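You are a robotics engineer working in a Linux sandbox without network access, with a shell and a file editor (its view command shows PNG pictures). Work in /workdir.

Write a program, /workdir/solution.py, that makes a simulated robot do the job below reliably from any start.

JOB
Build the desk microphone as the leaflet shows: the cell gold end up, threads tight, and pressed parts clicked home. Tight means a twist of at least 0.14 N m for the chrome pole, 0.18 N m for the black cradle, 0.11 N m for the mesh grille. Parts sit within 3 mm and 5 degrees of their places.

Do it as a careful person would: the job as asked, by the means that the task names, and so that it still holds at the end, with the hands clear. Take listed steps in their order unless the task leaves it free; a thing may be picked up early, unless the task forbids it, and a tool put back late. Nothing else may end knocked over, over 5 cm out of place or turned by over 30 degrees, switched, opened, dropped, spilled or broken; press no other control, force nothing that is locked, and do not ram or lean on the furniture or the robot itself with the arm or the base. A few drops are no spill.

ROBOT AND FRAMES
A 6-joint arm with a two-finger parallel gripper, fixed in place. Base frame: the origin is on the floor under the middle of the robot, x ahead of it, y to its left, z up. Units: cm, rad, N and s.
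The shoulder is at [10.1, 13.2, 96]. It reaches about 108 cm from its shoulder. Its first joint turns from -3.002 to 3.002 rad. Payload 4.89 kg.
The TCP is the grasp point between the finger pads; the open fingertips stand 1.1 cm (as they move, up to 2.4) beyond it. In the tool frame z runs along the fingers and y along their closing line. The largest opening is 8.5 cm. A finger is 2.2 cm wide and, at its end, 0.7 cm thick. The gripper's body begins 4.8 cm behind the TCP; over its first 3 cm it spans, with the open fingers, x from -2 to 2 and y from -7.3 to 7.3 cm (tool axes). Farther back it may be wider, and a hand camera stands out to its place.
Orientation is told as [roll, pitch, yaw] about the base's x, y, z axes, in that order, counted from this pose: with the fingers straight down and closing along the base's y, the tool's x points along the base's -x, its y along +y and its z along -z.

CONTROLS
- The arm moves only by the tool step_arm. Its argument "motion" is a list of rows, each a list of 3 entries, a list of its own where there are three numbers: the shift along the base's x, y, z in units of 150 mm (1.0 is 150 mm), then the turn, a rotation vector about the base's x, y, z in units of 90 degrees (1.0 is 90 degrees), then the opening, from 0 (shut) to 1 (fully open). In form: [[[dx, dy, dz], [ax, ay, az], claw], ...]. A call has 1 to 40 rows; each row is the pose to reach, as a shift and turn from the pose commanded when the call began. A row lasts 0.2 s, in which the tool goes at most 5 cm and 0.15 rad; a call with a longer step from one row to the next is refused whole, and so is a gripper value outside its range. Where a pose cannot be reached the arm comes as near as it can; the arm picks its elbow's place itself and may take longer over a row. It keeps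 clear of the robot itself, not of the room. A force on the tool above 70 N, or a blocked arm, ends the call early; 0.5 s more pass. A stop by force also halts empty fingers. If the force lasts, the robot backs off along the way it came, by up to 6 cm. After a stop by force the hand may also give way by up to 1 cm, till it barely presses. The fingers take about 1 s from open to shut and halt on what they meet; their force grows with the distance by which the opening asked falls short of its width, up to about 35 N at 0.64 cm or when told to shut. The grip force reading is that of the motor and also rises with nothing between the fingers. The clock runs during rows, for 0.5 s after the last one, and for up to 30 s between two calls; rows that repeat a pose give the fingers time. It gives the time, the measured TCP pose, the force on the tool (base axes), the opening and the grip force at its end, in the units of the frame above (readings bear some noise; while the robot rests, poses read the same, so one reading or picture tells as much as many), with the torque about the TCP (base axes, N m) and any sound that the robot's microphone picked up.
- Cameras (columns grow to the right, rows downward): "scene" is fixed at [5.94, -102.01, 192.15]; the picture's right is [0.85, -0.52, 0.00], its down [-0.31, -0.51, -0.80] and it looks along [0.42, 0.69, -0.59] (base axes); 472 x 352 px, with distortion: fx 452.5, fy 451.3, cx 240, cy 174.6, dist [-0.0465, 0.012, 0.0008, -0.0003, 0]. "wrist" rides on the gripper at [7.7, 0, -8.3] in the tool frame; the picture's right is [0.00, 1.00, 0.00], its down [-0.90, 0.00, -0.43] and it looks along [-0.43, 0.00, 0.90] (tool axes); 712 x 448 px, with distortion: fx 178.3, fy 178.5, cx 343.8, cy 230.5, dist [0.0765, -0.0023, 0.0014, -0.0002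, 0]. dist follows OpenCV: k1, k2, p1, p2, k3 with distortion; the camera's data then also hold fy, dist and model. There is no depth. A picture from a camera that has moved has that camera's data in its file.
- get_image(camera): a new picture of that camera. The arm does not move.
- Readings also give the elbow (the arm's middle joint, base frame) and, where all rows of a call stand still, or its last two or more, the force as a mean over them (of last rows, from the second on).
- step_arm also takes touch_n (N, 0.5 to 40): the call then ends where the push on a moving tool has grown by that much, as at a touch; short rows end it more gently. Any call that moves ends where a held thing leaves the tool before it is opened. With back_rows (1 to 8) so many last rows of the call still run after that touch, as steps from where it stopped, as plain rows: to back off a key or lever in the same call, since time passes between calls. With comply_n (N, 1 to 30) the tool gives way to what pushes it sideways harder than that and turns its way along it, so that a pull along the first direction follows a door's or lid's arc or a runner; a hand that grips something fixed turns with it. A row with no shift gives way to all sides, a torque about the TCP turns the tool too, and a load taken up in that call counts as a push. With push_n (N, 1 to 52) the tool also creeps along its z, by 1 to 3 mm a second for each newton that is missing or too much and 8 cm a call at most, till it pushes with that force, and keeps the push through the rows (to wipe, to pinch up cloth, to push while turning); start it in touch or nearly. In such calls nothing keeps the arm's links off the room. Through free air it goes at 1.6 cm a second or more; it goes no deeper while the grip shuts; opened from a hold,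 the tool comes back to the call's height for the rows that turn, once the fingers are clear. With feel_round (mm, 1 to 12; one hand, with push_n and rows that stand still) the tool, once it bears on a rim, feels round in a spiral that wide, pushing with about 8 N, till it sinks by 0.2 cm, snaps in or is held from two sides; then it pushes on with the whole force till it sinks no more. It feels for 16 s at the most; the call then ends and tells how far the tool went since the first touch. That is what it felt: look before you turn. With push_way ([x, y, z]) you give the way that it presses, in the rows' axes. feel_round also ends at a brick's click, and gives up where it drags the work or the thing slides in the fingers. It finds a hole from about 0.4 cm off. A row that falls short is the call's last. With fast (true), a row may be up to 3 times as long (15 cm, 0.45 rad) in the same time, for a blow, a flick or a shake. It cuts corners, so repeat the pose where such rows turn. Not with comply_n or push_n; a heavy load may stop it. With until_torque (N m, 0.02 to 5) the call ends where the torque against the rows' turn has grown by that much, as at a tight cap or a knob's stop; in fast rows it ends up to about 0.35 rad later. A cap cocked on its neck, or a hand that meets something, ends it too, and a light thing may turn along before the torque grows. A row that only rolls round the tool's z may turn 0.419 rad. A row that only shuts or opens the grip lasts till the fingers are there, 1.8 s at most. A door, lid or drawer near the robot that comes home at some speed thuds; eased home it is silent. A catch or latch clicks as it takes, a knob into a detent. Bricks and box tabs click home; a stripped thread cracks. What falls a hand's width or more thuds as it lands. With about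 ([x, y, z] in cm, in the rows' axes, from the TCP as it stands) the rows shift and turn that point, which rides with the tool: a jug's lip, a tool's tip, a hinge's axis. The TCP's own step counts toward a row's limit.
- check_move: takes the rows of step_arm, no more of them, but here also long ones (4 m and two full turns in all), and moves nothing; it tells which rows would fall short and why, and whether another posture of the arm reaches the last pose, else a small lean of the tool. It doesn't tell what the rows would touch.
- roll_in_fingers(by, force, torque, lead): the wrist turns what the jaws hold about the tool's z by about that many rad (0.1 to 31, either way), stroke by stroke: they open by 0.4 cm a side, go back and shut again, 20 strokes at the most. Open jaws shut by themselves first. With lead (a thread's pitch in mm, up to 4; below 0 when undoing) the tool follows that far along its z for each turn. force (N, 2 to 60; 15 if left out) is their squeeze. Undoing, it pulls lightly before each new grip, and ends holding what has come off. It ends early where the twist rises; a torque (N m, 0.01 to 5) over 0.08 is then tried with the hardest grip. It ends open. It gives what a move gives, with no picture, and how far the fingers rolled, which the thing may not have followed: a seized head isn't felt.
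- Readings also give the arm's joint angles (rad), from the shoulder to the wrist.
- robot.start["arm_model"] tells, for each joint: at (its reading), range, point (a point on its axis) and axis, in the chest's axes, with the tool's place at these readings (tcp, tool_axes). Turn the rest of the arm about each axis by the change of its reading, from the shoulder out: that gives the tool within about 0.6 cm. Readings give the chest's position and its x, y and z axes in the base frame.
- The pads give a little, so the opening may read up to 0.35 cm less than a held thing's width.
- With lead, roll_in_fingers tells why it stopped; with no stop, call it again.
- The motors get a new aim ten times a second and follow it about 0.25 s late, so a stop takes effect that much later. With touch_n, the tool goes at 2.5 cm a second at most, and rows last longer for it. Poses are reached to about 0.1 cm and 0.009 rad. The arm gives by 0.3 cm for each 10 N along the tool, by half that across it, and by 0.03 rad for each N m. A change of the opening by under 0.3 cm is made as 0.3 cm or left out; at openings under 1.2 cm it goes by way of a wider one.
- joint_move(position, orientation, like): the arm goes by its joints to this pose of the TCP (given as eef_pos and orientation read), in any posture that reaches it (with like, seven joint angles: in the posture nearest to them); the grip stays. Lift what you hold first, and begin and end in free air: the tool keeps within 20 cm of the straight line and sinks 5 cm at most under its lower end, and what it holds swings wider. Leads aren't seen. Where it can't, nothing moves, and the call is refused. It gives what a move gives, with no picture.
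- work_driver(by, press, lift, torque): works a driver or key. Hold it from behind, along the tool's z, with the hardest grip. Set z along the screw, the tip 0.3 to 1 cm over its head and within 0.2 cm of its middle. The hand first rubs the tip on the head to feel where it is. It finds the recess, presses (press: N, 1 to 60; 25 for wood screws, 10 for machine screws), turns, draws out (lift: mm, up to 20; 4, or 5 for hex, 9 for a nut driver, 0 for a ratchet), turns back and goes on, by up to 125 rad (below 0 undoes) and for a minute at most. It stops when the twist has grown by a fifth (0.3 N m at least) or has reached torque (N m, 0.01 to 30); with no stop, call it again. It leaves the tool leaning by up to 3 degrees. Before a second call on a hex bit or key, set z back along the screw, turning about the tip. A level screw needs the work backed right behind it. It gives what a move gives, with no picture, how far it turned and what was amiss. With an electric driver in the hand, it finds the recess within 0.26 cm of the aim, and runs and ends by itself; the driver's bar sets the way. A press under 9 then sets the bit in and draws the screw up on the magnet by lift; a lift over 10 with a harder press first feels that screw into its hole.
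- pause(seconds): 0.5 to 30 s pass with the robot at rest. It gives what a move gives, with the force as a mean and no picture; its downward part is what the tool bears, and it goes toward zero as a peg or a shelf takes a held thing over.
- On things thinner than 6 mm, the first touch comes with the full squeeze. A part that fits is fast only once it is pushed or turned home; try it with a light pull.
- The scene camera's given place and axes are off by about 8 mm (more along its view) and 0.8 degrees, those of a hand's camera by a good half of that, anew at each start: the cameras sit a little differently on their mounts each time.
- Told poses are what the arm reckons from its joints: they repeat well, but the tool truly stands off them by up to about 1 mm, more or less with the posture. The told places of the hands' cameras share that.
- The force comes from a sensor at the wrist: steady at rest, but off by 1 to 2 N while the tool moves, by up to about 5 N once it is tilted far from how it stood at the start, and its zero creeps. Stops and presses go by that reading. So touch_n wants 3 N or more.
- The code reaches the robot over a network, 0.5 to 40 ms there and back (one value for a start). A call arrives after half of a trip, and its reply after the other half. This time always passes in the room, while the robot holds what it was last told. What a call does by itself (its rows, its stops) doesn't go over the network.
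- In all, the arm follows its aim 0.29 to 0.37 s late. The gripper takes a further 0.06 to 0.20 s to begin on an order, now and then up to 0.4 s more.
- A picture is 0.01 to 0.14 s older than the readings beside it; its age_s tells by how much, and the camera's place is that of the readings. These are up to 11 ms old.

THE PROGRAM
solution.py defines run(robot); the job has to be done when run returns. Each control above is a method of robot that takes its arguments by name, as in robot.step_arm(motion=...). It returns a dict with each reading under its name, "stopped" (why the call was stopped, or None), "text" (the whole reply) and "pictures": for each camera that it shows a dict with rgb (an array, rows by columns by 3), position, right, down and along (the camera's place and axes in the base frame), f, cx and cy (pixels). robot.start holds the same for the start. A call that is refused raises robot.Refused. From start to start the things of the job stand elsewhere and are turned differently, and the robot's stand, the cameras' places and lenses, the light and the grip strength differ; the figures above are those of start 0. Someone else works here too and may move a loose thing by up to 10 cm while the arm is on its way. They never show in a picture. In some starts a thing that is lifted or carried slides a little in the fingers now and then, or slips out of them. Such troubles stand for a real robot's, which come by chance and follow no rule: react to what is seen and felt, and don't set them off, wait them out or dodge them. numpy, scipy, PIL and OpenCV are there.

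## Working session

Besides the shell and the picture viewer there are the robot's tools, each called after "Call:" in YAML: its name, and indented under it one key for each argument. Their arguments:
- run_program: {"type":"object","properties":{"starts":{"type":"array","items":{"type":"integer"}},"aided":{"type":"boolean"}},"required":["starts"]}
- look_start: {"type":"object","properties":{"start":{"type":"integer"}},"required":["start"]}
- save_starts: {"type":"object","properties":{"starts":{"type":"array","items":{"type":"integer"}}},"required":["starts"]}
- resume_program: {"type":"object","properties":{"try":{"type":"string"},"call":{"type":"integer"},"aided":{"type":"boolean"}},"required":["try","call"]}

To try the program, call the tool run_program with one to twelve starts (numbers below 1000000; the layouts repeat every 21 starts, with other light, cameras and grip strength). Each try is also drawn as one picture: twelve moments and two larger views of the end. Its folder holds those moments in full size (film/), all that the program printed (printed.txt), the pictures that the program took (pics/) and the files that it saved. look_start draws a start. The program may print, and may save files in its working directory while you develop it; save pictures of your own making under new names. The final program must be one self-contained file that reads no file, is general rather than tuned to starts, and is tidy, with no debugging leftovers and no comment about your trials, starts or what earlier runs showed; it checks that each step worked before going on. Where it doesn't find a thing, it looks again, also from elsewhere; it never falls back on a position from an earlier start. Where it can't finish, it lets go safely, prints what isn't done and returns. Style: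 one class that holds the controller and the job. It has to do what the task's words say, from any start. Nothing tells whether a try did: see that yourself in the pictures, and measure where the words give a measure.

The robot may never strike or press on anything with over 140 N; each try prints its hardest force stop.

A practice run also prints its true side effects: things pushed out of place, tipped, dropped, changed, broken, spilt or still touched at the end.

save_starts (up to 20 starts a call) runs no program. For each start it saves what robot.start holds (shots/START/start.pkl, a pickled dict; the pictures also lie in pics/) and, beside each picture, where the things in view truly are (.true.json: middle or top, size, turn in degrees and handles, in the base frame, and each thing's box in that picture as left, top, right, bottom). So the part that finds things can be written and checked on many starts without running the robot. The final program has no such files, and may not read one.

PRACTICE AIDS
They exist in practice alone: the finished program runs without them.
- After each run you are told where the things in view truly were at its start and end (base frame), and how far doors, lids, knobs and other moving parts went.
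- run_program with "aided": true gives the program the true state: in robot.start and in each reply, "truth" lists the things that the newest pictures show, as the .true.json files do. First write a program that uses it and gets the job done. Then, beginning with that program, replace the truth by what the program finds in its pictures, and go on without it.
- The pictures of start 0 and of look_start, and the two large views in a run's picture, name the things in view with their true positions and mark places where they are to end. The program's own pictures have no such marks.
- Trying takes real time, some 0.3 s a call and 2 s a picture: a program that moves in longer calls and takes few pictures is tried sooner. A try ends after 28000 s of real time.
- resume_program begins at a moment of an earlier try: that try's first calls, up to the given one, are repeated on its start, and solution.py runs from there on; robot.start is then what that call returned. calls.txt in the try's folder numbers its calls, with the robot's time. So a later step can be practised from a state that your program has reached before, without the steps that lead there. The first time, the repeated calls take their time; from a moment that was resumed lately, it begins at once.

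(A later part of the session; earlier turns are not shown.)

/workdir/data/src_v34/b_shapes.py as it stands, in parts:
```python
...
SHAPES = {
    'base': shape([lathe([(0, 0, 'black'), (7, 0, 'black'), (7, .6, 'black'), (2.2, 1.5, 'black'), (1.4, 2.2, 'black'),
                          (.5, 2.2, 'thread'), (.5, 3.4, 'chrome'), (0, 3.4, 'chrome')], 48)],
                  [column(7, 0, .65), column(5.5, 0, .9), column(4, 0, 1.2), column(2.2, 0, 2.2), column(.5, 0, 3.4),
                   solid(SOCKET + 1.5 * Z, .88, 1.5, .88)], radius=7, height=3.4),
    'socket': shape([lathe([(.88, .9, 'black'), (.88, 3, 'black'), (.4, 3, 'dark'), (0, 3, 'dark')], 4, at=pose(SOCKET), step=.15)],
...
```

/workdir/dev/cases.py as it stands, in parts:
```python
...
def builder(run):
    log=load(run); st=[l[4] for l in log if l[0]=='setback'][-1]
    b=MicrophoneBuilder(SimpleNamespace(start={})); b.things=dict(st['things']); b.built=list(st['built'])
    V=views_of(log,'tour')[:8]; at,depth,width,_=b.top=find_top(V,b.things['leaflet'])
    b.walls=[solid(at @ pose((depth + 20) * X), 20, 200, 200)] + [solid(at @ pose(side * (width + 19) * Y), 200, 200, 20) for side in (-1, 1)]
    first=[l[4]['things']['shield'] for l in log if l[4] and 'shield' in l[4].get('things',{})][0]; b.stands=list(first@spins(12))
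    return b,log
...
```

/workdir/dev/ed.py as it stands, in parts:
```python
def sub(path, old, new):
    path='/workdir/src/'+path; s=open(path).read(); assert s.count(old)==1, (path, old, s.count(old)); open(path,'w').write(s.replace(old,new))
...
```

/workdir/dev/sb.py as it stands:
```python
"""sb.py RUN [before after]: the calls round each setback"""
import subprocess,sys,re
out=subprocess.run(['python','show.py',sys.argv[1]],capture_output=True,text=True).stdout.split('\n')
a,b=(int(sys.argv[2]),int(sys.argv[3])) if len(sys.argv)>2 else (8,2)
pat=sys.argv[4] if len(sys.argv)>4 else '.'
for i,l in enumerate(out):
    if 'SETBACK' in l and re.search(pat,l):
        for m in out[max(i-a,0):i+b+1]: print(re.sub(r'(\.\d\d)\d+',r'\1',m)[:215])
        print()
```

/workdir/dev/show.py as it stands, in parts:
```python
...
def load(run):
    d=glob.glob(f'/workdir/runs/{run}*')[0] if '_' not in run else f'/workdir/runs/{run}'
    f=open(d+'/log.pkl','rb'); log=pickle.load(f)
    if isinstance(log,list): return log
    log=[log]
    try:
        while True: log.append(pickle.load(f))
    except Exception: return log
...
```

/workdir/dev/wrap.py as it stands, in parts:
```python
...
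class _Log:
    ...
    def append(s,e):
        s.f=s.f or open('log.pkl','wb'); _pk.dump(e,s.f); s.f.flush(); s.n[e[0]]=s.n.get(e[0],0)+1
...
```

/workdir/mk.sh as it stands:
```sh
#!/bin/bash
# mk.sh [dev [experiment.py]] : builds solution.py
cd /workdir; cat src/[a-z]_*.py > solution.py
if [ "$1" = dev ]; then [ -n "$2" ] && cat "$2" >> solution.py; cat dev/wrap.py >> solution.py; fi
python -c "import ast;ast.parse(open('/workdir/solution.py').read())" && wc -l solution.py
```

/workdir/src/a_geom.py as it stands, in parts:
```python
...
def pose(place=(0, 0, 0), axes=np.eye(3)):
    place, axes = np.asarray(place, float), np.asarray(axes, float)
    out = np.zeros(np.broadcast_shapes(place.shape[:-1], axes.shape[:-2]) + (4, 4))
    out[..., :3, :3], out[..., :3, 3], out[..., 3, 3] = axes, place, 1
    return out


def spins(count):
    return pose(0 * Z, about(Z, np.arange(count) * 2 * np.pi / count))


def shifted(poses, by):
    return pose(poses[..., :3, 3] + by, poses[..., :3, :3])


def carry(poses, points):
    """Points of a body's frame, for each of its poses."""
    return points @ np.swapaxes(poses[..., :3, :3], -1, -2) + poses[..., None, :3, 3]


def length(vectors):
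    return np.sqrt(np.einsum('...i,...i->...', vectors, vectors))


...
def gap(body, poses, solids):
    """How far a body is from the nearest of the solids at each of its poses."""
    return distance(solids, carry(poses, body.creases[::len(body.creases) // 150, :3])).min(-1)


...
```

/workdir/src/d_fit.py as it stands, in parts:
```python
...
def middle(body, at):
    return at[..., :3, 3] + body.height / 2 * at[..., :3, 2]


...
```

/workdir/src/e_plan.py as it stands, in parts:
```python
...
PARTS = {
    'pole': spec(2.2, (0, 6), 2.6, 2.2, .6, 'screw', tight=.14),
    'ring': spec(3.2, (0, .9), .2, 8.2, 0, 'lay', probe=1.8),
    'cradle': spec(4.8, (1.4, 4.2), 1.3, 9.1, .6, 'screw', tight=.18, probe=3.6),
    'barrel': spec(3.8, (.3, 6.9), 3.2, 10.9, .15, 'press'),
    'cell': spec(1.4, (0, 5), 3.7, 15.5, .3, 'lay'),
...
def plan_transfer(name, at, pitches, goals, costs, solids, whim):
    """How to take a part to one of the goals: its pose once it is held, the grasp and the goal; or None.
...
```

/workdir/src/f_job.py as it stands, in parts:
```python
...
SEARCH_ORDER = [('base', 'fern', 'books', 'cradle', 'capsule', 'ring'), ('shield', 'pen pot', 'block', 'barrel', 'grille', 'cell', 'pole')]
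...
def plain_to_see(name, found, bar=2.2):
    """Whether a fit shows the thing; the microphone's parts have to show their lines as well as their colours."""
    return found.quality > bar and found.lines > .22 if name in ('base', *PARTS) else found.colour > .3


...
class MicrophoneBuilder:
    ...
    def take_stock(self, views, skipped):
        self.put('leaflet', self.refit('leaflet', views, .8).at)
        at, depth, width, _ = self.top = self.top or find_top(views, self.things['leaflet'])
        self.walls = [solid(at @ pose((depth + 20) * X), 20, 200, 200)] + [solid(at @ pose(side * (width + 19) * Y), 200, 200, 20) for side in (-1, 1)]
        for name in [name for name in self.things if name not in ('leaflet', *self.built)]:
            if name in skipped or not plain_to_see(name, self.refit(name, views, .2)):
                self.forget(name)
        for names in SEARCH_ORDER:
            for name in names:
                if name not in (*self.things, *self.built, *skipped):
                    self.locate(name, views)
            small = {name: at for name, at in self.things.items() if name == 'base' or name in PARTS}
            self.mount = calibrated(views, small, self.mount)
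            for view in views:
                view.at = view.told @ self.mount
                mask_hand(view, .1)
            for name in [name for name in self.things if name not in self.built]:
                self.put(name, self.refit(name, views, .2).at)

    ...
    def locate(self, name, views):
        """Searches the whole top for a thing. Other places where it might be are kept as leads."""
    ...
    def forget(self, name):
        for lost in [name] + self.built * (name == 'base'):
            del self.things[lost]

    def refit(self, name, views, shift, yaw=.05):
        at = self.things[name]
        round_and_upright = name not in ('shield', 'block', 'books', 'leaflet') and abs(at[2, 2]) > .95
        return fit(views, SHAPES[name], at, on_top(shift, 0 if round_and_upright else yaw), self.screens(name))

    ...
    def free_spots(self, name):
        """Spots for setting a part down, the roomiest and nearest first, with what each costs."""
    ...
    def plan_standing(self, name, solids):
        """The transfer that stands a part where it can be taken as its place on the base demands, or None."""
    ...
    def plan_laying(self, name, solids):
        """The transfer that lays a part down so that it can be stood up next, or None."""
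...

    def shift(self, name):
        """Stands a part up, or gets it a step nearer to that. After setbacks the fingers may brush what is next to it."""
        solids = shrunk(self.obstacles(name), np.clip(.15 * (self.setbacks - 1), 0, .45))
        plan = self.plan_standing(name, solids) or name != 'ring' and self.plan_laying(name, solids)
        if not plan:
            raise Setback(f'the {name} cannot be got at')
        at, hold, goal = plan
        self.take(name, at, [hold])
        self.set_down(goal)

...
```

View /tmp/a.png

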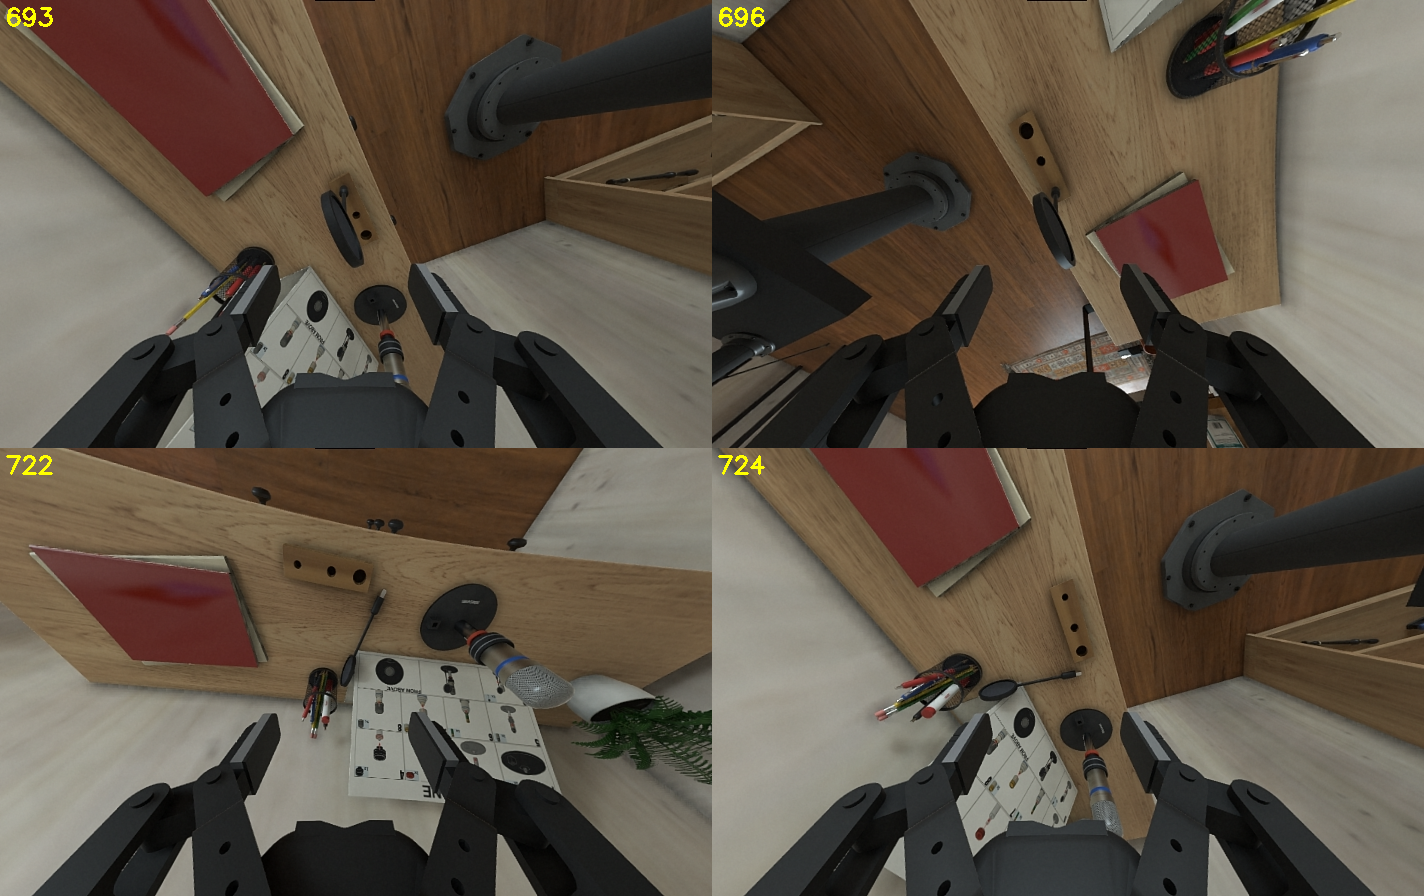

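```bash
cd /workdir/dev; cat > t63.py <<'E'
from show import *
import sys,os
for d in sorted(glob.glob('/workdir/runs/03[3-6]_*')):
    if not os.path.exists(d+'/log.pkl'): continue
    try: log=load(os.path.basename(d))
    except Exception as e: print(d,'x'); continue
    row={}
    for n,kw,o,w,st in log:
        if n=='fit' and kw['name'] in('pen pot','fern','books','block') and 'take_stock' in w:
            row.setdefault(kw['name'],[]).append('%s%.2f/%.2f'%('L' if 'locate' in w else '',o['colour'],o['lines']))
    last=[l[4] for l in log if l[4] and 'things' in l[4]][-1]['things']
    print(os.path.basename(d),[n for n in('pen pot','fern','books','block') if n not in last],' '.join(row.get('pen pot',[])[:9]),'|F',' '.join(row.get('fern',[])[:1]),'|B',' '.join(row.get('books',[])[:1]),'|K',' '.join(row.get('block',[])[:1]))
E
OMP_NUM_THREADS=1 timeout 550 python t63.py
```

```text
033_start100 [] L1.11/0.44 1.07/0.44 |F L2.16/0.30 |B L2.52/0.00 |K L1.77/0.32
033_start101 [] L0.83/0.44 0.82/0.44 |F L2.20/0.33 |B L2.60/0.00 |K L2.64/0.31
033_start102 [] L0.77/0.45 0.80/0.45 |F L2.21/0.32 |B L2.54/0.00 |K L2.51/0.32
033_start103 [] L0.86/0.45 0.88/0.44 |F L2.17/0.33 |B L2.42/0.00 |K L2.59/0.33
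033_start104 [] L1.05/0.46 1.05/0.47 |F L2.27/0.32 |B L2.66/0.00 |K L2.60/0.31
033_start105 [] L0.85/0.47 0.85/0.47 |F L2.29/0.33 |B L2.64/0.00 |K L1.88/0.35
033_start106 [] L0.96/0.47 1.02/0.47 |F L2.03/0.31 |B L2.45/0.00 |K L2.42/0.32
033_start107 [] L0.80/0.42 0.81/0.44 0.74/0.43 0.75/0.43 0.75/0.43 |F L2.20/0.34 |B L2.68/0.00 |K L2.10/0.31
033_start96 [] L0.97/0.49 0.99/0.48 |F L2.27/0.34 |B L2.45/0.00 |K L2.09/0.36
033_start97 [] L0.92/0.48 0.97/0.48 |F L1.96/0.28 |B L2.65/0.00 |K L2.29/0.37
033_start98 [] L0.82/0.44 0.81/0.44 |F L2.38/0.37 |B L2.45/0.00 |K L1.79/0.35
033_start99 [] L0.80/0.43 0.87/0.43 |F L2.18/0.34 |B L2.72/0.00 |K L1.90/0.36
034_start108 [] L0.76/0.49 0.71/0.48 0.64/0.49 0.67/0.49 0.66/0.48 0.68/0.47 0.68/0.47 0.68/0.47 0.70/0.47 |F L2.29/0.33 |B L2.29/0.00 |K L2.32/0.34
034_start110 [] L1.10/0.45 1.08/0.46 1.17/0.46 1.20/0.46 1.23/0.46 1.21/0.45 1.18/0.45 1.17/0.44 1.16/0.39 |F L2.22/0.34 |B L2.58/0.00 |K L2.30/0.32
034_start114 [] L1.02/0.43 0.99/0.44 0.89/0.42 0.90/0.42 0.91/0.42 1.07/0.46 1.03/0.45 1.04/0.45 |F L2.21/0.32 |B L2.43/0.00 |K L2.59/0.29
034_start115 [] L0.84/0.48 0.81/0.48 0.70/0.46 0.71/0.46 0.72/0.46 0.66/0.46 0.66/0.46 0.66/0.46 0.89/0.38 |F L2.23/0.33 |B L2.21/0.00 |K L2.29/0.31
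034_start116 [] L0.96/0.45 0.93/0.45 0.97/0.43 0.92/0.43 0.92/0.44 0.96/0.44 0.92/0.43 0.93/0.43 |F L2.16/0.32 |B L2.71/0.00 |K L1.98/0.30
034_start117 [] L1.02/0.47 0.97/0.46 0.99/0.46 0.99/0.46 1.00/0.47 1.01/0.46 1.00/0.46 1.00/0.46 0.95/0.46 |F L2.10/0.29 |B L2.77/0.00 |K L2.21/0.36
034_start118 [] L0.93/0.49 0.92/0.49 0.82/0.49 0.82/0.49 0.82/0.49 0.83/0.48 0.84/0.48 0.83/0.48 0.77/0.47 |F L2.02/0.31 |B L2.68/0.00 |K L2.41/0.40
035_start120 [] L1.12/0.46 1.10/0.45 |F L2.23/0.30 |B L2.67/0.00 |K L2.04/0.38
035_start121 [] L1.16/0.48 1.16/0.48 1.14/0.47 1.14/0.47 1.14/0.47 1.03/0.45 1.08/0.45 1.03/0.45 1.04/0.43 |F L2.08/0.28 |B L2.57/0.00 |K L1.69/0.36
035_start122 [] L1.04/0.49 0.96/0.49 |F L2.15/0.32 |B L2.48/0.00 |K L2.16/0.35
035_start123 [] L0.93/0.47 0.97/0.47 |F L2.16/0.31 |B L2.41/0.00 |K L2.35/0.35
035_start124 [] L0.98/0.47 0.94/0.47 |F L2.26/0.37 |B L2.32/0.00 |K L2.58/0.39
035_start125 [] L1.05/0.46 1.03/0.46 |F L2.23/0.32 |B L2.58/0.00 |K L2.56/0.30
035_start126 [] L0.77/0.44 0.75/0.44 |F L2.13/0.31 |B L2.59/0.00 |K L2.09/0.33
035_start127 [] L1.13/0.50 1.19/0.50 |F L2.08/0.32 |B L2.44/0.00 |K L2.36/0.38
035_start128 [] L0.89/0.46 0.86/0.46 |F L2.22/0.37 |B L2.63/0.00 |K L2.08/0.34
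035_start129 [] L0.94/0.47 1.04/0.48 1.12/0.47 1.12/0.47 1.11/0.47 |F L2.37/0.35 |B L2.25/0.00 |K L2.55/0.35
036_start130 ['pen pot'] L0.98/0.49 0.96/0.48 0.89/0.48 0.89/0.48 0.89/0.48 1.01/0.48 1.00/0.48 1.01/0.48 0.26/0.42 |F L2.29/0.34 |B L2.65/0.00 |K L1.87/0.38
036_start131 [] L0.67/0.50 0.68/0.50 0.73/0.51 0.75/0.51 0.72/0.50 0.69/0.48 0.71/0.49 0.72/0.49 0.67/0.49 |F L2.05/0.33 |B L2.61/0.00 |K L1.95/0.36
036_start132 [] L0.73/0.48 0.76/0.48 |F L2.16/0.33 |B L2.50/0.00 |K L2.35/0.35
036_start133 [] L0.66/0.46 0.65/0.47 0.59/0.44 0.61/0.44 0.61/0.44 |F L2.19/0.32 |B L2.51/0.00 |K L2.15/0.34
036_start134 [] L0.86/0.44 0.84/0.43 0.86/0.44 0.86/0.44 0.86/0.44 0.81/0.44 0.81/0.44 0.80/0.44 0.80/0.43 |F L2.03/0.30 |B L2.17/0.00 |K L2.25/0.27
036_start135 [] L0.71/0.45 0.70/0.45 0.74/0.44 0.75/0.44 0.74/0.43 |F L2.33/0.35 |B L2.32/0.00 |K L2.57/0.33
036_start136 [] L1.09/0.44 1.09/0.45 1.12/0.44 1.14/0.44 1.14/0.44 1.16/0.43 1.16/0.44 1.15/0.43 1.11/0.43 |F L2.13/0.31 |B L2.29/0.00 |K L2.50/0.29
036_start137 [] L0.97/0.47 0.91/0.47 0.83/0.46 0.84/0.46 0.84/0.46 1.01/0.46 0.99/0.46 1.00/0.46 0.83/0.46 |F L2.25/0.33 |B L2.58/0.00 |K L1.65/0.34
036_start138 [] L1.00/0.48 0.99/0.48 1.07/0.48 1.08/0.47 1.07/0.47 1.02/0.48 1.01/0.48 1.02/0.48 0.98/0.47 |F L2.20/0.32 |B L2.56/0.00 |K L2.09/0.38
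```

```bash
cd /workdir/dev; cat ../runs/036_start131/printed.txt ../runs/036_start137/printed.txt; cat t48.py t51.py cases.py; cat cases2.py | head -30; cat t59.py
```

```text
barrel: the barrel has slipped
capsule: the capsule has slipped
capsule: the capsule cannot be got at
capsule: the capsule cannot be got at
capsule: the capsule cannot be got at
capsule: the capsule cannot be got at
capsule: the fingers have not got hold of the capsule
capsule: the fingers have not got hold of the capsule
capsule: the capsule cannot be got at
Not done: capsule, grille, shield.
pics 179 cpu 365 MB 367
cradle: the cradle has slipped
cradle: the cradle is not on the base
barrel: the barrel has slipped
barrel: the barrel cannot be got at
barrel: the barrel cannot be got at
barrel: the barrel cannot be got at
barrel: the barrel cannot be got at
barrel: the barrel cannot be got at
barrel: the barrel cannot be got at
barrel: the barrel cannot be got at
Not done: barrel, cell, capsule, grille, shield.
pics 183 cpu 380 MB 365
"""t48.py RUN:part ... : last close views with the noted pose"""
from show import *
rows=[]
for a in sys.argv[1:]:
    run,nm=a.split(':'); log=load(run); V=views_of(log,nm+'.*inspect')
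    T={}; [T.update(truth_of(l[2])) for l in log if l[0]=='get_image']
    V=[v for v in V if length(middle(SHAPES[nm],v.st['things'][nm])-T[nm]['centre'])<4][-3:] or V[-3:]
    st=[l[4] for l in log if l[0]=='setback'][-1]; at=st['things'].get(nm,V[-1].st['things'][nm])
    print(a,T[nm],'noted',middle(SHAPES[nm],at),at[:3,2],[v.k for v in V])
    rows.append(np.hstack([overlay(v,[(SHAPES[nm],at)],centre=T[nm]['centre'],half=16 if nm=='shield' else 9,size=260) for v in (V*3)[:3]]))
rows+=[0*rows[0]]*(len(rows)%2)
cv2.imwrite('/tmp/a.png',np.vstack([np.hstack(rows[i:i+2]) for i in range(0,len(rows),2)]))
from show import *
C=pickle.load(open('../data/cases.pkl','rb'))
for key in sys.argv[1:] or C:
    nm=key.rstrip('0123456789'); b=MicrophoneBuilder(SimpleNamespace(start={})); b.things,b.built,b.top,b.walls,b.stands=C[key]; b.stands=b.stands[:1] and list(b.stands[0]@spins(8))
    for sb in (1,2,4):
        b.setbacks=sb; t=time.time(); S=shrunk(b.obstacles(nm), np.clip(.15 * (sb - 1), 0, .45)); p=b.plan_standing(nm,S); k='stand'
        if not p and nm!='ring': p=b.plan_laying(nm,S); k='lay'
        print(key,sb,p and (k,'nudge',middle(SHAPES[nm],p[0])-middle(SHAPES[nm],b.things[nm]),'%.0f deg'%(length(rotation_between(p[0],b.things[nm]))[0]/DEGREE),p[2][:3,3],'pitch %.0f'%(np.arccos(-p[1][2,2])/DEGREE),'gap',room_to_handle(nm,p[0],p[1][None],b.obstacles(nm))),'%.0fs'%(time.time()-t),flush=True)
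        if p: break
from show import *
def builder(run):
    log=load(run); st=[l[4] for l in log if l[0]=='setback'][-1]
    b=MicrophoneBuilder(SimpleNamespace(start={})); b.things=dict(st['things']); b.built=list(st['built'])
    V=views_of(log,'tour')[:8]; at,depth,width,_=b.top=find_top(V,b.things['leaflet'])
    b.walls=[solid(at @ pose((depth + 20) * X), 20, 200, 200)] + [solid(at @ pose(side * (width + 19) * Y), 200, 200, 20) for side in (-1, 1)]
    first=[l[4]['things']['shield'] for l in log if l[4] and 'shield' in l[4].get('things',{})][0]; b.stands=list(first@spins(12))
    return b,log
if __name__=='__main__':
    C={}
    for run,nm in (('032_start78','ring'),('032_start82','pole'),('032_start83','shield'),('032_start89','barrel')):
        b,log=builder(run)
        if nm=='pole': b.things[nm]=lying([97.8,12.3],np.pi/2,SHAPES[nm])
        if nm=='ring':
            out=unit((np.array([86.5,.4,80])-b.things['base'][:3,3])); R=turn(17*DEGREE*np.cross(Z,out)); b.things[nm]=pose(np.array([86.5,.4,80.9])-.45*R[:,2],R)
        C[nm]=(b.things,b.built,b.top,b.walls,b.stands)
    pickle.dump(C,open('../data/cases.pkl','wb'))
from cases import *
C=pickle.load(open('../data/cases.pkl','rb'))
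b,log=builder('034_start110'); C['barrel2']=(b.things,b.built,b.top,b.walls,b.stands)
b,log=builder('034_start115'); F=[l[2] for l in log if l[0]=='fit' and l[1]['name']=='shield' and 'make_out' in l[3]]
b.things['shield']=max(F[-6:],key=lambda f:f['quality'])['at']; print(b.things['shield']); C['shield2']=(b.things,b.built,b.top,b.walls,b.stands)
pickle.dump(C,open('../data/cases.pkl','wb'))
from show import *
log=load(sys.argv[1]); nm=sys.argv[2]; k=0; T={}; on=False
for n,kw,o,w,st in log:
    if n in('get_image','step_arm'): k+=1
    if n=='get_image': T.update(truth_of(o))
    if n=='setback':
        on|=nm in o['text']
        if on: print(k,o['text'],'noted',st['things'][nm][:3,3] if nm in st['things'] else None,st['things'][nm][:3,2] if nm in st['things'] else None,'true',T[nm]['centre'],T[nm]['tilt'])
    if on and n=='fit' and kw['name']==nm and ('make_out' in w or 'locate' in w):
        print('  ',k,w[-1],o['at'][:3,3],o['at'][:3,2],'err',middle(SHAPES[nm],o['at'])-T[nm]['centre'],'sc %.0f q %.2f c %.2f l %.2f a %.0f'%(o['score'],o['quality'],o['colour'],o['lines'],o['area']))
```

```bash
cd /workdir/dev; OMP_NUM_THREADS=1 python t48.py 036_start131:capsule 036_start137:barrel; python sb.py 036_start131 6 1 "not got hold"
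```

```text
036_start131:capsule {'name': 'gold topped capsule', 'centre': [91.6, 16.5, 81.5], 'size': [2.8, 2.8, 3.0], 'yaw': 30.0, 'tilt': 180, 'foot_top_z': [80.0, 83.0]} noted [91.65 16.22 81.49] [ 0. -0. -1.] [738, 740, 743]
036_start137:barrel {'name': 'microphone barrel', 'centre': [85.0, 55.4, 81.9], 'size': [3.8, 3.8, 8.6], 'yaw': -156.0, 'tilt': 90, 'foot_top_z': [79.2, 84.6]} noted [84.89 55.13 81.88] [-0.4   0.92  0.  ] [692, 694, 696]
666 fer/fetch/shift/take/close_on/settle/glide 4  t1812 [89.4  13.8  83.97] q6 2.42 F [1.9, -0.5, -0.3] Tz 0.2 w 4.51 
667 fer/fetch/shift/take/close_on/settle/glide 4  t1814 [89.46 13.85 84.08] q6 2.42 F [1.9, -0.9, -0.5] Tz 0.24 w 4.51 
668 fer/fetch/shift/take/close_on/settle/glide 4  t1815 [89.38 13.78 84.07] q6 2.42 F [1.7, -0.6, -1.1] Tz 0.18 w 4.51 
669 fer/fetch/shift/take/close_on/feel_towards 11 touch_n=4 t1817 [89.79 14.12 83.81] q6 2.42 F [2.8, -1.6, -0.3] Tz 0.26 w 4.48 row 4: touch
670 sule)/offer/fetch/shift/take/close_on/grip 1  t1818 [89.75 14.15 83.82] q6 2.43 F [3.7, -2.5, -0.5] Tz 0.28 w 4.48 
671 ule)/offer/fetch/shift/take/close_on/glide 4  t1819 [89.32 13.85 84.01] q6 2.42 F [2.4, -0.6, -0.6] Tz 0.24 w 4.51 
671 (capsule)/offer/fetch/shift/take/close_on SETBACK ('the fingers have not got hold of the capsule',)
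672 (capsule)/survey/tour/travel 23  t1826 [ 86.77  13.08 108.03] q6 2.21 F [1.7, -1.2, -0.9] Tz 0.25 w 8.51 

707 fer/fetch/shift/take/close_on/settle/glide 4  t1933 [89.41 13.64 84.14] q6 2.34 F [2.4, -0.4, -0.4] Tz 0.24 w 4.51 
708 fer/fetch/shift/take/close_on/settle/glide 4  t1934 [89.47 13.71 84.13] q6 2.36 F [2.2, -0.8, -0.8] Tz 0.23 w 4.51 
709 fer/fetch/shift/take/close_on/settle/glide 4  t1936 [89.37 13.66 84.04] q6 2.35 F [2.2, -0.9, -0.9] Tz 0.25 w 4.51 
710 fer/fetch/shift/take/close_on/feel_towards 11 touch_n=4 t1937 [89.85 14.18 83.75] q6 2.35 F [2.8, -1.1, -0.4] Tz 0.21 w 4.48 row 4: touch
711 sule)/offer/fetch/shift/take/close_on/grip 1  t1938 [89.84 14.14 83.71] q6 2.35 F [2.1, -1.0, 0.4] Tz 0.16 w 4.51 
712 ule)/offer/fetch/shift/take/close_on/glide 4  t1940 [89.35 13.7  84.13] q6 2.35 F [3.7, -0.7, -0.3] Tz 0.38 w 4.51 
712 (capsule)/offer/fetch/shift/take/close_on SETBACK ('the fingers have not got hold of the capsule',)
713 (capsule)/survey/tour/travel 23  t1947 [ 85.01   9.8  110.09] q6 2.49 F [2.3, -0.7, -0.2] Tz 0.23 w 8.51 
```

View /tmp/a.png

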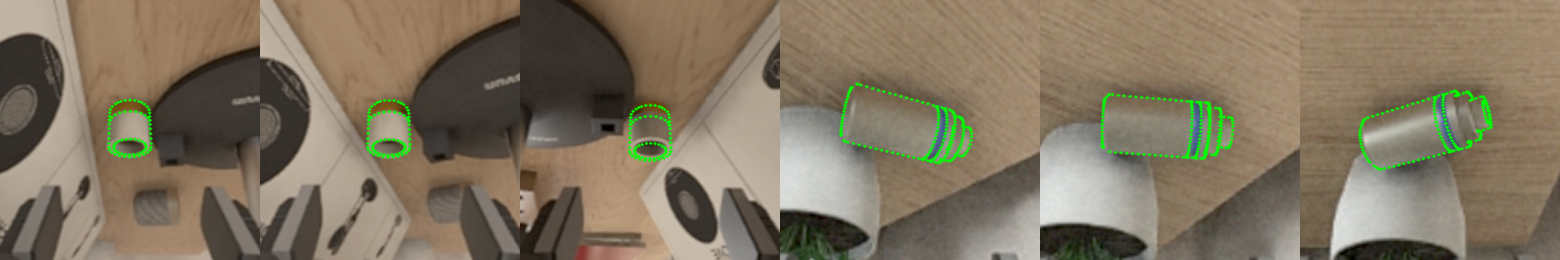

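```bash
cd /workdir/dev; cp -r ../src ../data/src_v36; cat ed.py; cat > e70.py <<'E'
from ed import *
sub('f_job.py','''        for name in [name for name in self.things if name not in ('leaflet', *self.built)]:
            if name in skipped or not plain_to_see(name, self.refit(name, views, .2)):
                self.forget(name)
        for names in SEARCH_ORDER:
            for name in names:
                if name not in (*self.things, *self.built, *skipped):
                    self.locate(name, views)
''','''        sure = [name for name in self.things if name not in ('leaflet', *self.built, *skipped) and plain_to_see(name, self.refit(name, views, .2))]
        for name in [name for name in ('base', *PARTS) if name in self.things and name not in (*sure, *self.built)]:
            self.forget(name)
        for names in SEARCH_ORDER:
            for name in names:
                if name not in (*sure, *self.built, *skipped):
                    self.locate(name, views)
''')
sub('f_job.py','''    def shift(self, name):
''','''    def plan_moving(self, name, solids):
        """The transfer that takes a part, tilted as it is, to where there is more room, or None."""
        body, at, (spots, costs) = SHAPES[name], self.things[name], self.free_spots(name)
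        foot = np.r_[middle(body, at)[:2], carry(at, body.creases[:, :3])[:, 2].min()]
        goals = pose(spots[:60])[:, None] @ spins(12) @ shifted(at, -foot)
        keep = np.flatnonzero((gap(body, goals, solids).min(1) > 3) & (length(spots[:60] - foot) > 6))[:12]
        return plan_transfer(name, at, tuple(range(0, 181, 15)), goals[keep], costs[keep], solids, self.whim)

    def shift(self, name):
''')
sub('f_job.py','''        plan = self.plan_standing(name, solids) or name != 'ring' and self.plan_laying(name, solids)
''','''        plan = self.plan_standing(name, solids) or name != 'ring' and self.plan_laying(name, solids) or self.plan_moving(name, solids)
''')
E
python e70.py; cd ..; ./mk.sh dev; cd dev; cat > cases3.py <<'E'
from cases import *
C=pickle.load(open('../data/cases.pkl','rb'))
b,log=builder('036_start131'); C['capsule3']=(b.things,b.built,b.top,b.walls,b.stands)
b,log=builder('036_start137'); C['barrel3']=(b.things,b.built,b.top,b.walls,b.stands); print(b.things['fern'][:3,3])
pickle.dump(C,open('../data/cases.pkl','wb'))
E
python - <<'E'
s=open('t51.py').read()
s=s.replace("        print(key,sb","        if not p: p=b.plan_moving(nm,S); k='move'\n        print(key,sb")
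open('t51.py','w').write(s)
E
export OMP_NUM_THREADS=1; python cases3.py; timeout 500 python t51.py
```

```text
def sub(path, old, new):
    path='/workdir/src/'+path; s=open(path).read(); assert s.count(old)==1, (path, old, s.count(old)); open(path,'w').write(s.replace(old,new))
def between(path, a, b, new):
    path='/workdir/src/'+path; s=open(path).read(); assert s.count(a)==1,(a,s.count(a)); i=s.index(a); j=s.index(b,i+1); open(path,'w').write(s[:i]+new+s[j:])
1665 solution.py
[94.23 54.04 80.  ]
ring 1 ('stand', 'nudge', array([0., 0., 0.]), '0 deg', array([ 80.37, -10.46,  80.  ]), 'pitch 0', 'gap', array([0.27])) 4s
pole 1 ('stand', 'nudge', array([-0.46, -0.12,  0.  ]), '29 deg', array([91.  , -2.09, 80.  ]), 'pitch 65', 'gap', array([0.16])) 2s
shield 1 ('stand', 'nudge', array([ 0.26, -0.5 ,  0.  ]), '0 deg', array([78.66, -5.83, 80.8 ]), 'pitch 66', 'gap', array([0.29])) 83s
barrel 1 ('lay', 'nudge', array([-0.07, -1.31,  0.  ]), '14 deg', array([92.06, -8.32, 81.88]), 'pitch 120', 'gap', array([0.38])) 4s
barrel2 1 None 6s
barrel2 2 None 6s
barrel2 4 ('lay', 'nudge', array([-0.79, -1.04,  0.  ]), '14 deg', array([92.03, -0.5 , 81.88]), 'pitch 135', 'gap', array([-0.24])) 4s
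shield2 1 ('stand', 'nudge', array([-1.1 , -0.21,  0.  ]), '0 deg', array([ 82.97, -17.1 ,  80.8 ]), 'pitch 60', 'gap', array([0.36])) 52s
capsule3 1 ('move', 'nudge', array([0., 0., 0.]), '0 deg', array([83.96, 40.63, 82.99]), 'pitch 180', 'gap', array([1.16])) 4s
barrel3 1 None 7s
barrel3 2 None 7s
barrel3 4 None 7s
```

```bash
cd /workdir/dev; export OMP_NUM_THREADS=1; (timeout 500 python mock.py "range(0,21,5)" "[0]" 2>&1 | tail -12) & (timeout 500 python sv1.py 2>&1 | tail -12); wait
```

```text
Traceback (most recent call last):
  File "/workdir/dev/sv1.py", line 13, in <module>
    for s in eval(sys.argv[1]):
                  ~~~~~~~~^^^
IndexError: list index out of range
0/0 44s rows 3626 carry 316 peril 0.14 lay barrel
5/0 44s rows 3883 carry 381 peril 0.23 lay grille
10/0 49s rows 3930 carry 372 peril 0.18 lay grille
15/0 79s rows 4153 carry 395 peril 0.11 lay pole; lay grille
20/0 80s rows 4056 carry 396 peril 0.14 lay grille
```

```bash
cd /workdir/dev; export OMP_NUM_THREADS=1; cat sv1.py; ls ../data; cat mock.py | head -70
```

```text
"""offline survey test: sv1.py starts"""
from show import *
class R: start={}
W=poses()
def run_views(s):
    if isinstance(s,str):
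        log=load(s); V=views_of(log,'tour',np.eye(4))[:8]; T={}
        for v in V: T.update(v.truth)
        leaf=[l[4]['things']['leaflet'] for l in log if l[4] and 'leaflet' in l[4].get('things',{})][0]
        return V,T,leaf
    P,T=survey(s); d=table_frame(T)
    return [devview(p,r,np.zeros(6),d) for p,r in P],T,shifted(W[s]['leaflet'],[.7,-.5,0])
for s in eval(sys.argv[1]):
    V,T,leaf=run_views(s); t0=time.time()
    b=MicrophoneBuilder(R); b.things['leaflet']=leaf; b.take_stock(V,[]); o=[]
    for n in ['base','block',*PARTS]:
        if n not in b.things: o.append(n+' MISSING'); continue
        e=10*length((middle(SHAPES[n],b.things[n])-T[n]['centre'])[:2]); f=b.refit(n,V,.1)
        tilt=np.degrees(np.arccos(np.clip(b.things[n][2,2],-1,1)))
        if e>2.5 or abs(tilt-T[n]['tilt'])>10: o.append('%s %.1f tilt %.0f (%.2f %.2f) at %s'%(n,e,tilt,f.colour,f.lines,np.round(carry(np.linalg.inv(b.things['leaflet']),b.things[n][None,:3,3])[0])))
    print(s,' '.join(o),[n for n in('fern','books','pen pot') if n not in b.things],'%.0fs'%(time.time()-t0),flush=True)
bench
cases.pkl
fix.pkl
looks.pkl
poses.pkl
src_v25
src_v26
src_v30
src_v31
src_v34
src_v36
survey0.pkl
survey1.pkl
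survey10.pkl
survey11.pkl
survey12.pkl
survey13.pkl
survey14.pkl
survey15.pkl
survey16.pkl
survey17.pkl
survey18.pkl
survey19.pkl
survey2.pkl
survey20.pkl
survey3.pkl
survey4.pkl
survey5.pkl
survey6.pkl
survey7.pkl
survey8.pkl
survey9.pkl
"""mock.py layouts seeds : kinematic run of the whole job on (perturbed) true layouts"""
import dv
from dv import *
W=poses()
def fake_fit(views,body,at,*a,**k): return SimpleNamespace(at=at,score=1,area=999,colour=2,lines=.5,quality=6)
dv.fit=fake_fit
class Mock(MicrophoneBuilder):
    carry=risk=0
    def put_tool(self,t):
        self.reply.update(eef_pos=t[:3,3].copy(),orientation=Rotation.from_matrix(t[:3,:3]@hand_axes(0).T).as_euler('xyz'))
    def move(self,poses,still=3,**o):
        P=np.array([self.tool,*poses]); self.rows+=len(P)+still; self.calls+=1
        if leeway(joints_for(P)).min()<-.03: self.notes.append('RANGE %s %s'%(sys._getframe(2).f_code.co_name+'/'+sys._getframe(3).f_code.co_name,np.round(joints_for(P)[leeway(joints_for(P)).argmin()],2)))
        if self.held:
            c=carry(P@np.linalg.inv(self.hold),np.array([[0,0,SHAPES[self.held].height/2]])); self.carry+=len(P); self.risk+=self.peril(c).sum()
        self.put_tool(P[-1]); self.reply['opening']=max(self.opening,PARTS[self.name].width if sys._getframe(2).f_code.co_name in('close_on','tighten') or self.held else 0); return False
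    def feel_towards(self,goal,slow=1.5,force=4):
        c=sys._getframe(1).f_code.co_name; up={'set_down':1,'gauge':.6,'offer':.7*(slow>1)}.get(c,0)
        self.move([shifted(goal,up*Z)]); return up>0
    def look(self,*a): return None
    def take_stock(self,*a): pass
    def make_out(self,name,views): return self.things[name]
    def engage(self,*a): self.clicked=True; return True
    def snug(self,*a): return True
    def screw(self,name,angle): self.notes+=['stroke %s %.1f'%(name,angle)]*(angle<3); return True
    def find_socket(self):
        base=self.things['base']; self.study(base[:3,3]+2*Z,15); self.study(carry(base,SOCKET+2.5*Z[None])[0],7)
    def assemble(self,name): self.name=name; super().assemble(name)
    def set_down(self,goal,*a): self.notes+=['lay '+self.name]*(not upright(goal)); super().set_down(goal,*a)
def world(s,seed):
    rng=np.random.default_rng(seed*100+s); P,T=survey(s); A=dict(W[s]); top=table_frame(T)@pose((-10.7,-15,0))
    if seed:
        G=pose(A['base'][:3,3])@pose([*rng.uniform([-4,-5],[min(4,89.5-A['base'][0,3]),5]),0],about(Z,rng.uniform(-.06,.06)))@pose(-A['base'][:3,3])
        A={n:G@a for n,a in A.items()}; top=G@top; A['base']=A['base']@pose(0*Z,about(Z,rng.uniform(0,7)))
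        for n in list(PARTS)[:-1]:
            for k in range(200):
                c=middle(SHAPES[n],A[n])*[1,1,0]; far=rng.random()<.15
                a=pose(c+about(Z,rng.uniform(0,7))@X*(rng.uniform(5,10) if far else rng.uniform(0,2)))@pose(0*Z,about(Z,rng.uniform(0,7)))@pose(-c)@A[n]
                S=[o for m,b in A.items() if m!=n for o in placed(SHAPES[m].bulk,b)]; pts=carry(a,SHAPES[n].faces[::9,:3])
                if distance(S,pts).min()>2 and distance([solid(top,18,50,67)],pts).max()<0: A[n]=a; break
    return A,top
def trial(s,seed):
    class R: start=dict(eef_pos=np.array([58.8,-2.5,111.6]),orientation=np.zeros(3),opening=8.5,contact_force=[0,0,0],wrist_torque=[0,0,0])
    b=Mock(R); b.things,at=world(s,seed); b.notes=[]; b.rows=b.calls=0; depth,width=20.7,69; b.top=solid(at,depth,0,width)
    b.walls=[solid(at @ pose((depth + 20) * X), 20, 200, 200)] + [solid(at @ pose(side * (width + 19) * Y), 200, 200, 20) for side in (-1, 1)]
    dv.print=lambda t:b.notes.append(t) if 'is built' not in t else None
    t0=time.time(); b.build(); return b,time.time()-t0
if __name__=='__main__':
    for seed in eval(sys.argv[2]):
        for s in eval(sys.argv[1]):
            b,t=trial(s,seed); sys.stdout.write('%d/%d %.0fs rows %d carry %d peril %.2f %s\n'%(s,seed,t,b.rows,b.carry,b.risk/max(b.carry,1),'; '.join(dict.fromkeys(b.notes)))); sys.stdout.flush()
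```

```bash
cd /workdir/dev; export OMP_NUM_THREADS=1; (timeout 500 python sv1.py "range(0,21,2)" 2>&1 | tail -12) & (timeout 500 python sv1.py "range(1,21,2)" 2>&1 | tail -12); wait; cd ..; ./mk.sh; python -m pyflakes solution.py 2>&1 | head; awk '{ if (length($0)>m) m=length($0) } END {print m}' solution.py
```

```text
0  [] 61s
2  [] 60s
4  [] 61s
6  [] 67s
8  [] 64s
10  [] 61s
12  [] 62s
1  [] 60s
3  [] 61s
5  [] 61s
7 ring 9.5 tilt 90 (1.43 0.44) at [-16. -39.   2.] [] 67s
9  [] 62s
11  [] 60s
13  [] 62s
1616 solution.py
python3.13: No module named pyflakes
151
```

```bash
cd /workdir; python - <<'E'
import ast,re,collections
s=open('solution.py').read(); t=ast.parse(s)
names=[n.name for n in ast.walk(t) if isinstance(n,(ast.FunctionDef,ast.ClassDef))]
for n in t.body:
    if isinstance(n,ast.Assign): names+=[x.id for tg in n.targets for x in ast.walk(tg) if isinstance(x,ast.Name)]
    if isinstance(n,(ast.Import,ast.ImportFrom)): names+=[a.asname or a.name for a in n.names]
print([n for n in names if len(re.findall(r'\b'+n+r'\b',s))<2])
for f in ast.walk(t):
    if isinstance(f,ast.FunctionDef):
        st=collections.Counter(x.id for x in ast.walk(f) if isinstance(x,ast.Name) and isinstance(x.ctx,ast.Load))
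        un=[x.id for x in ast.walk(f) if isinstance(x,ast.Name) and isinstance(x.ctx,ast.Store) and not st[x.id] and x.id!='_']+[a.arg for a in f.args.args if not st[a.arg] and a.arg!='self']
        if un: print(f.name,un)
E
grep -n -i "truth\|debug\|start [0-9]\|open(" solution.py; tail -5 solution.py
```

```text
['wrapped', 'run', '__init__']
        print(f'Not done: {", ".join(missing)}.' if missing else 'The microphone is built.')


def run(robot):
    MicrophoneBuilder(robot).build()
```

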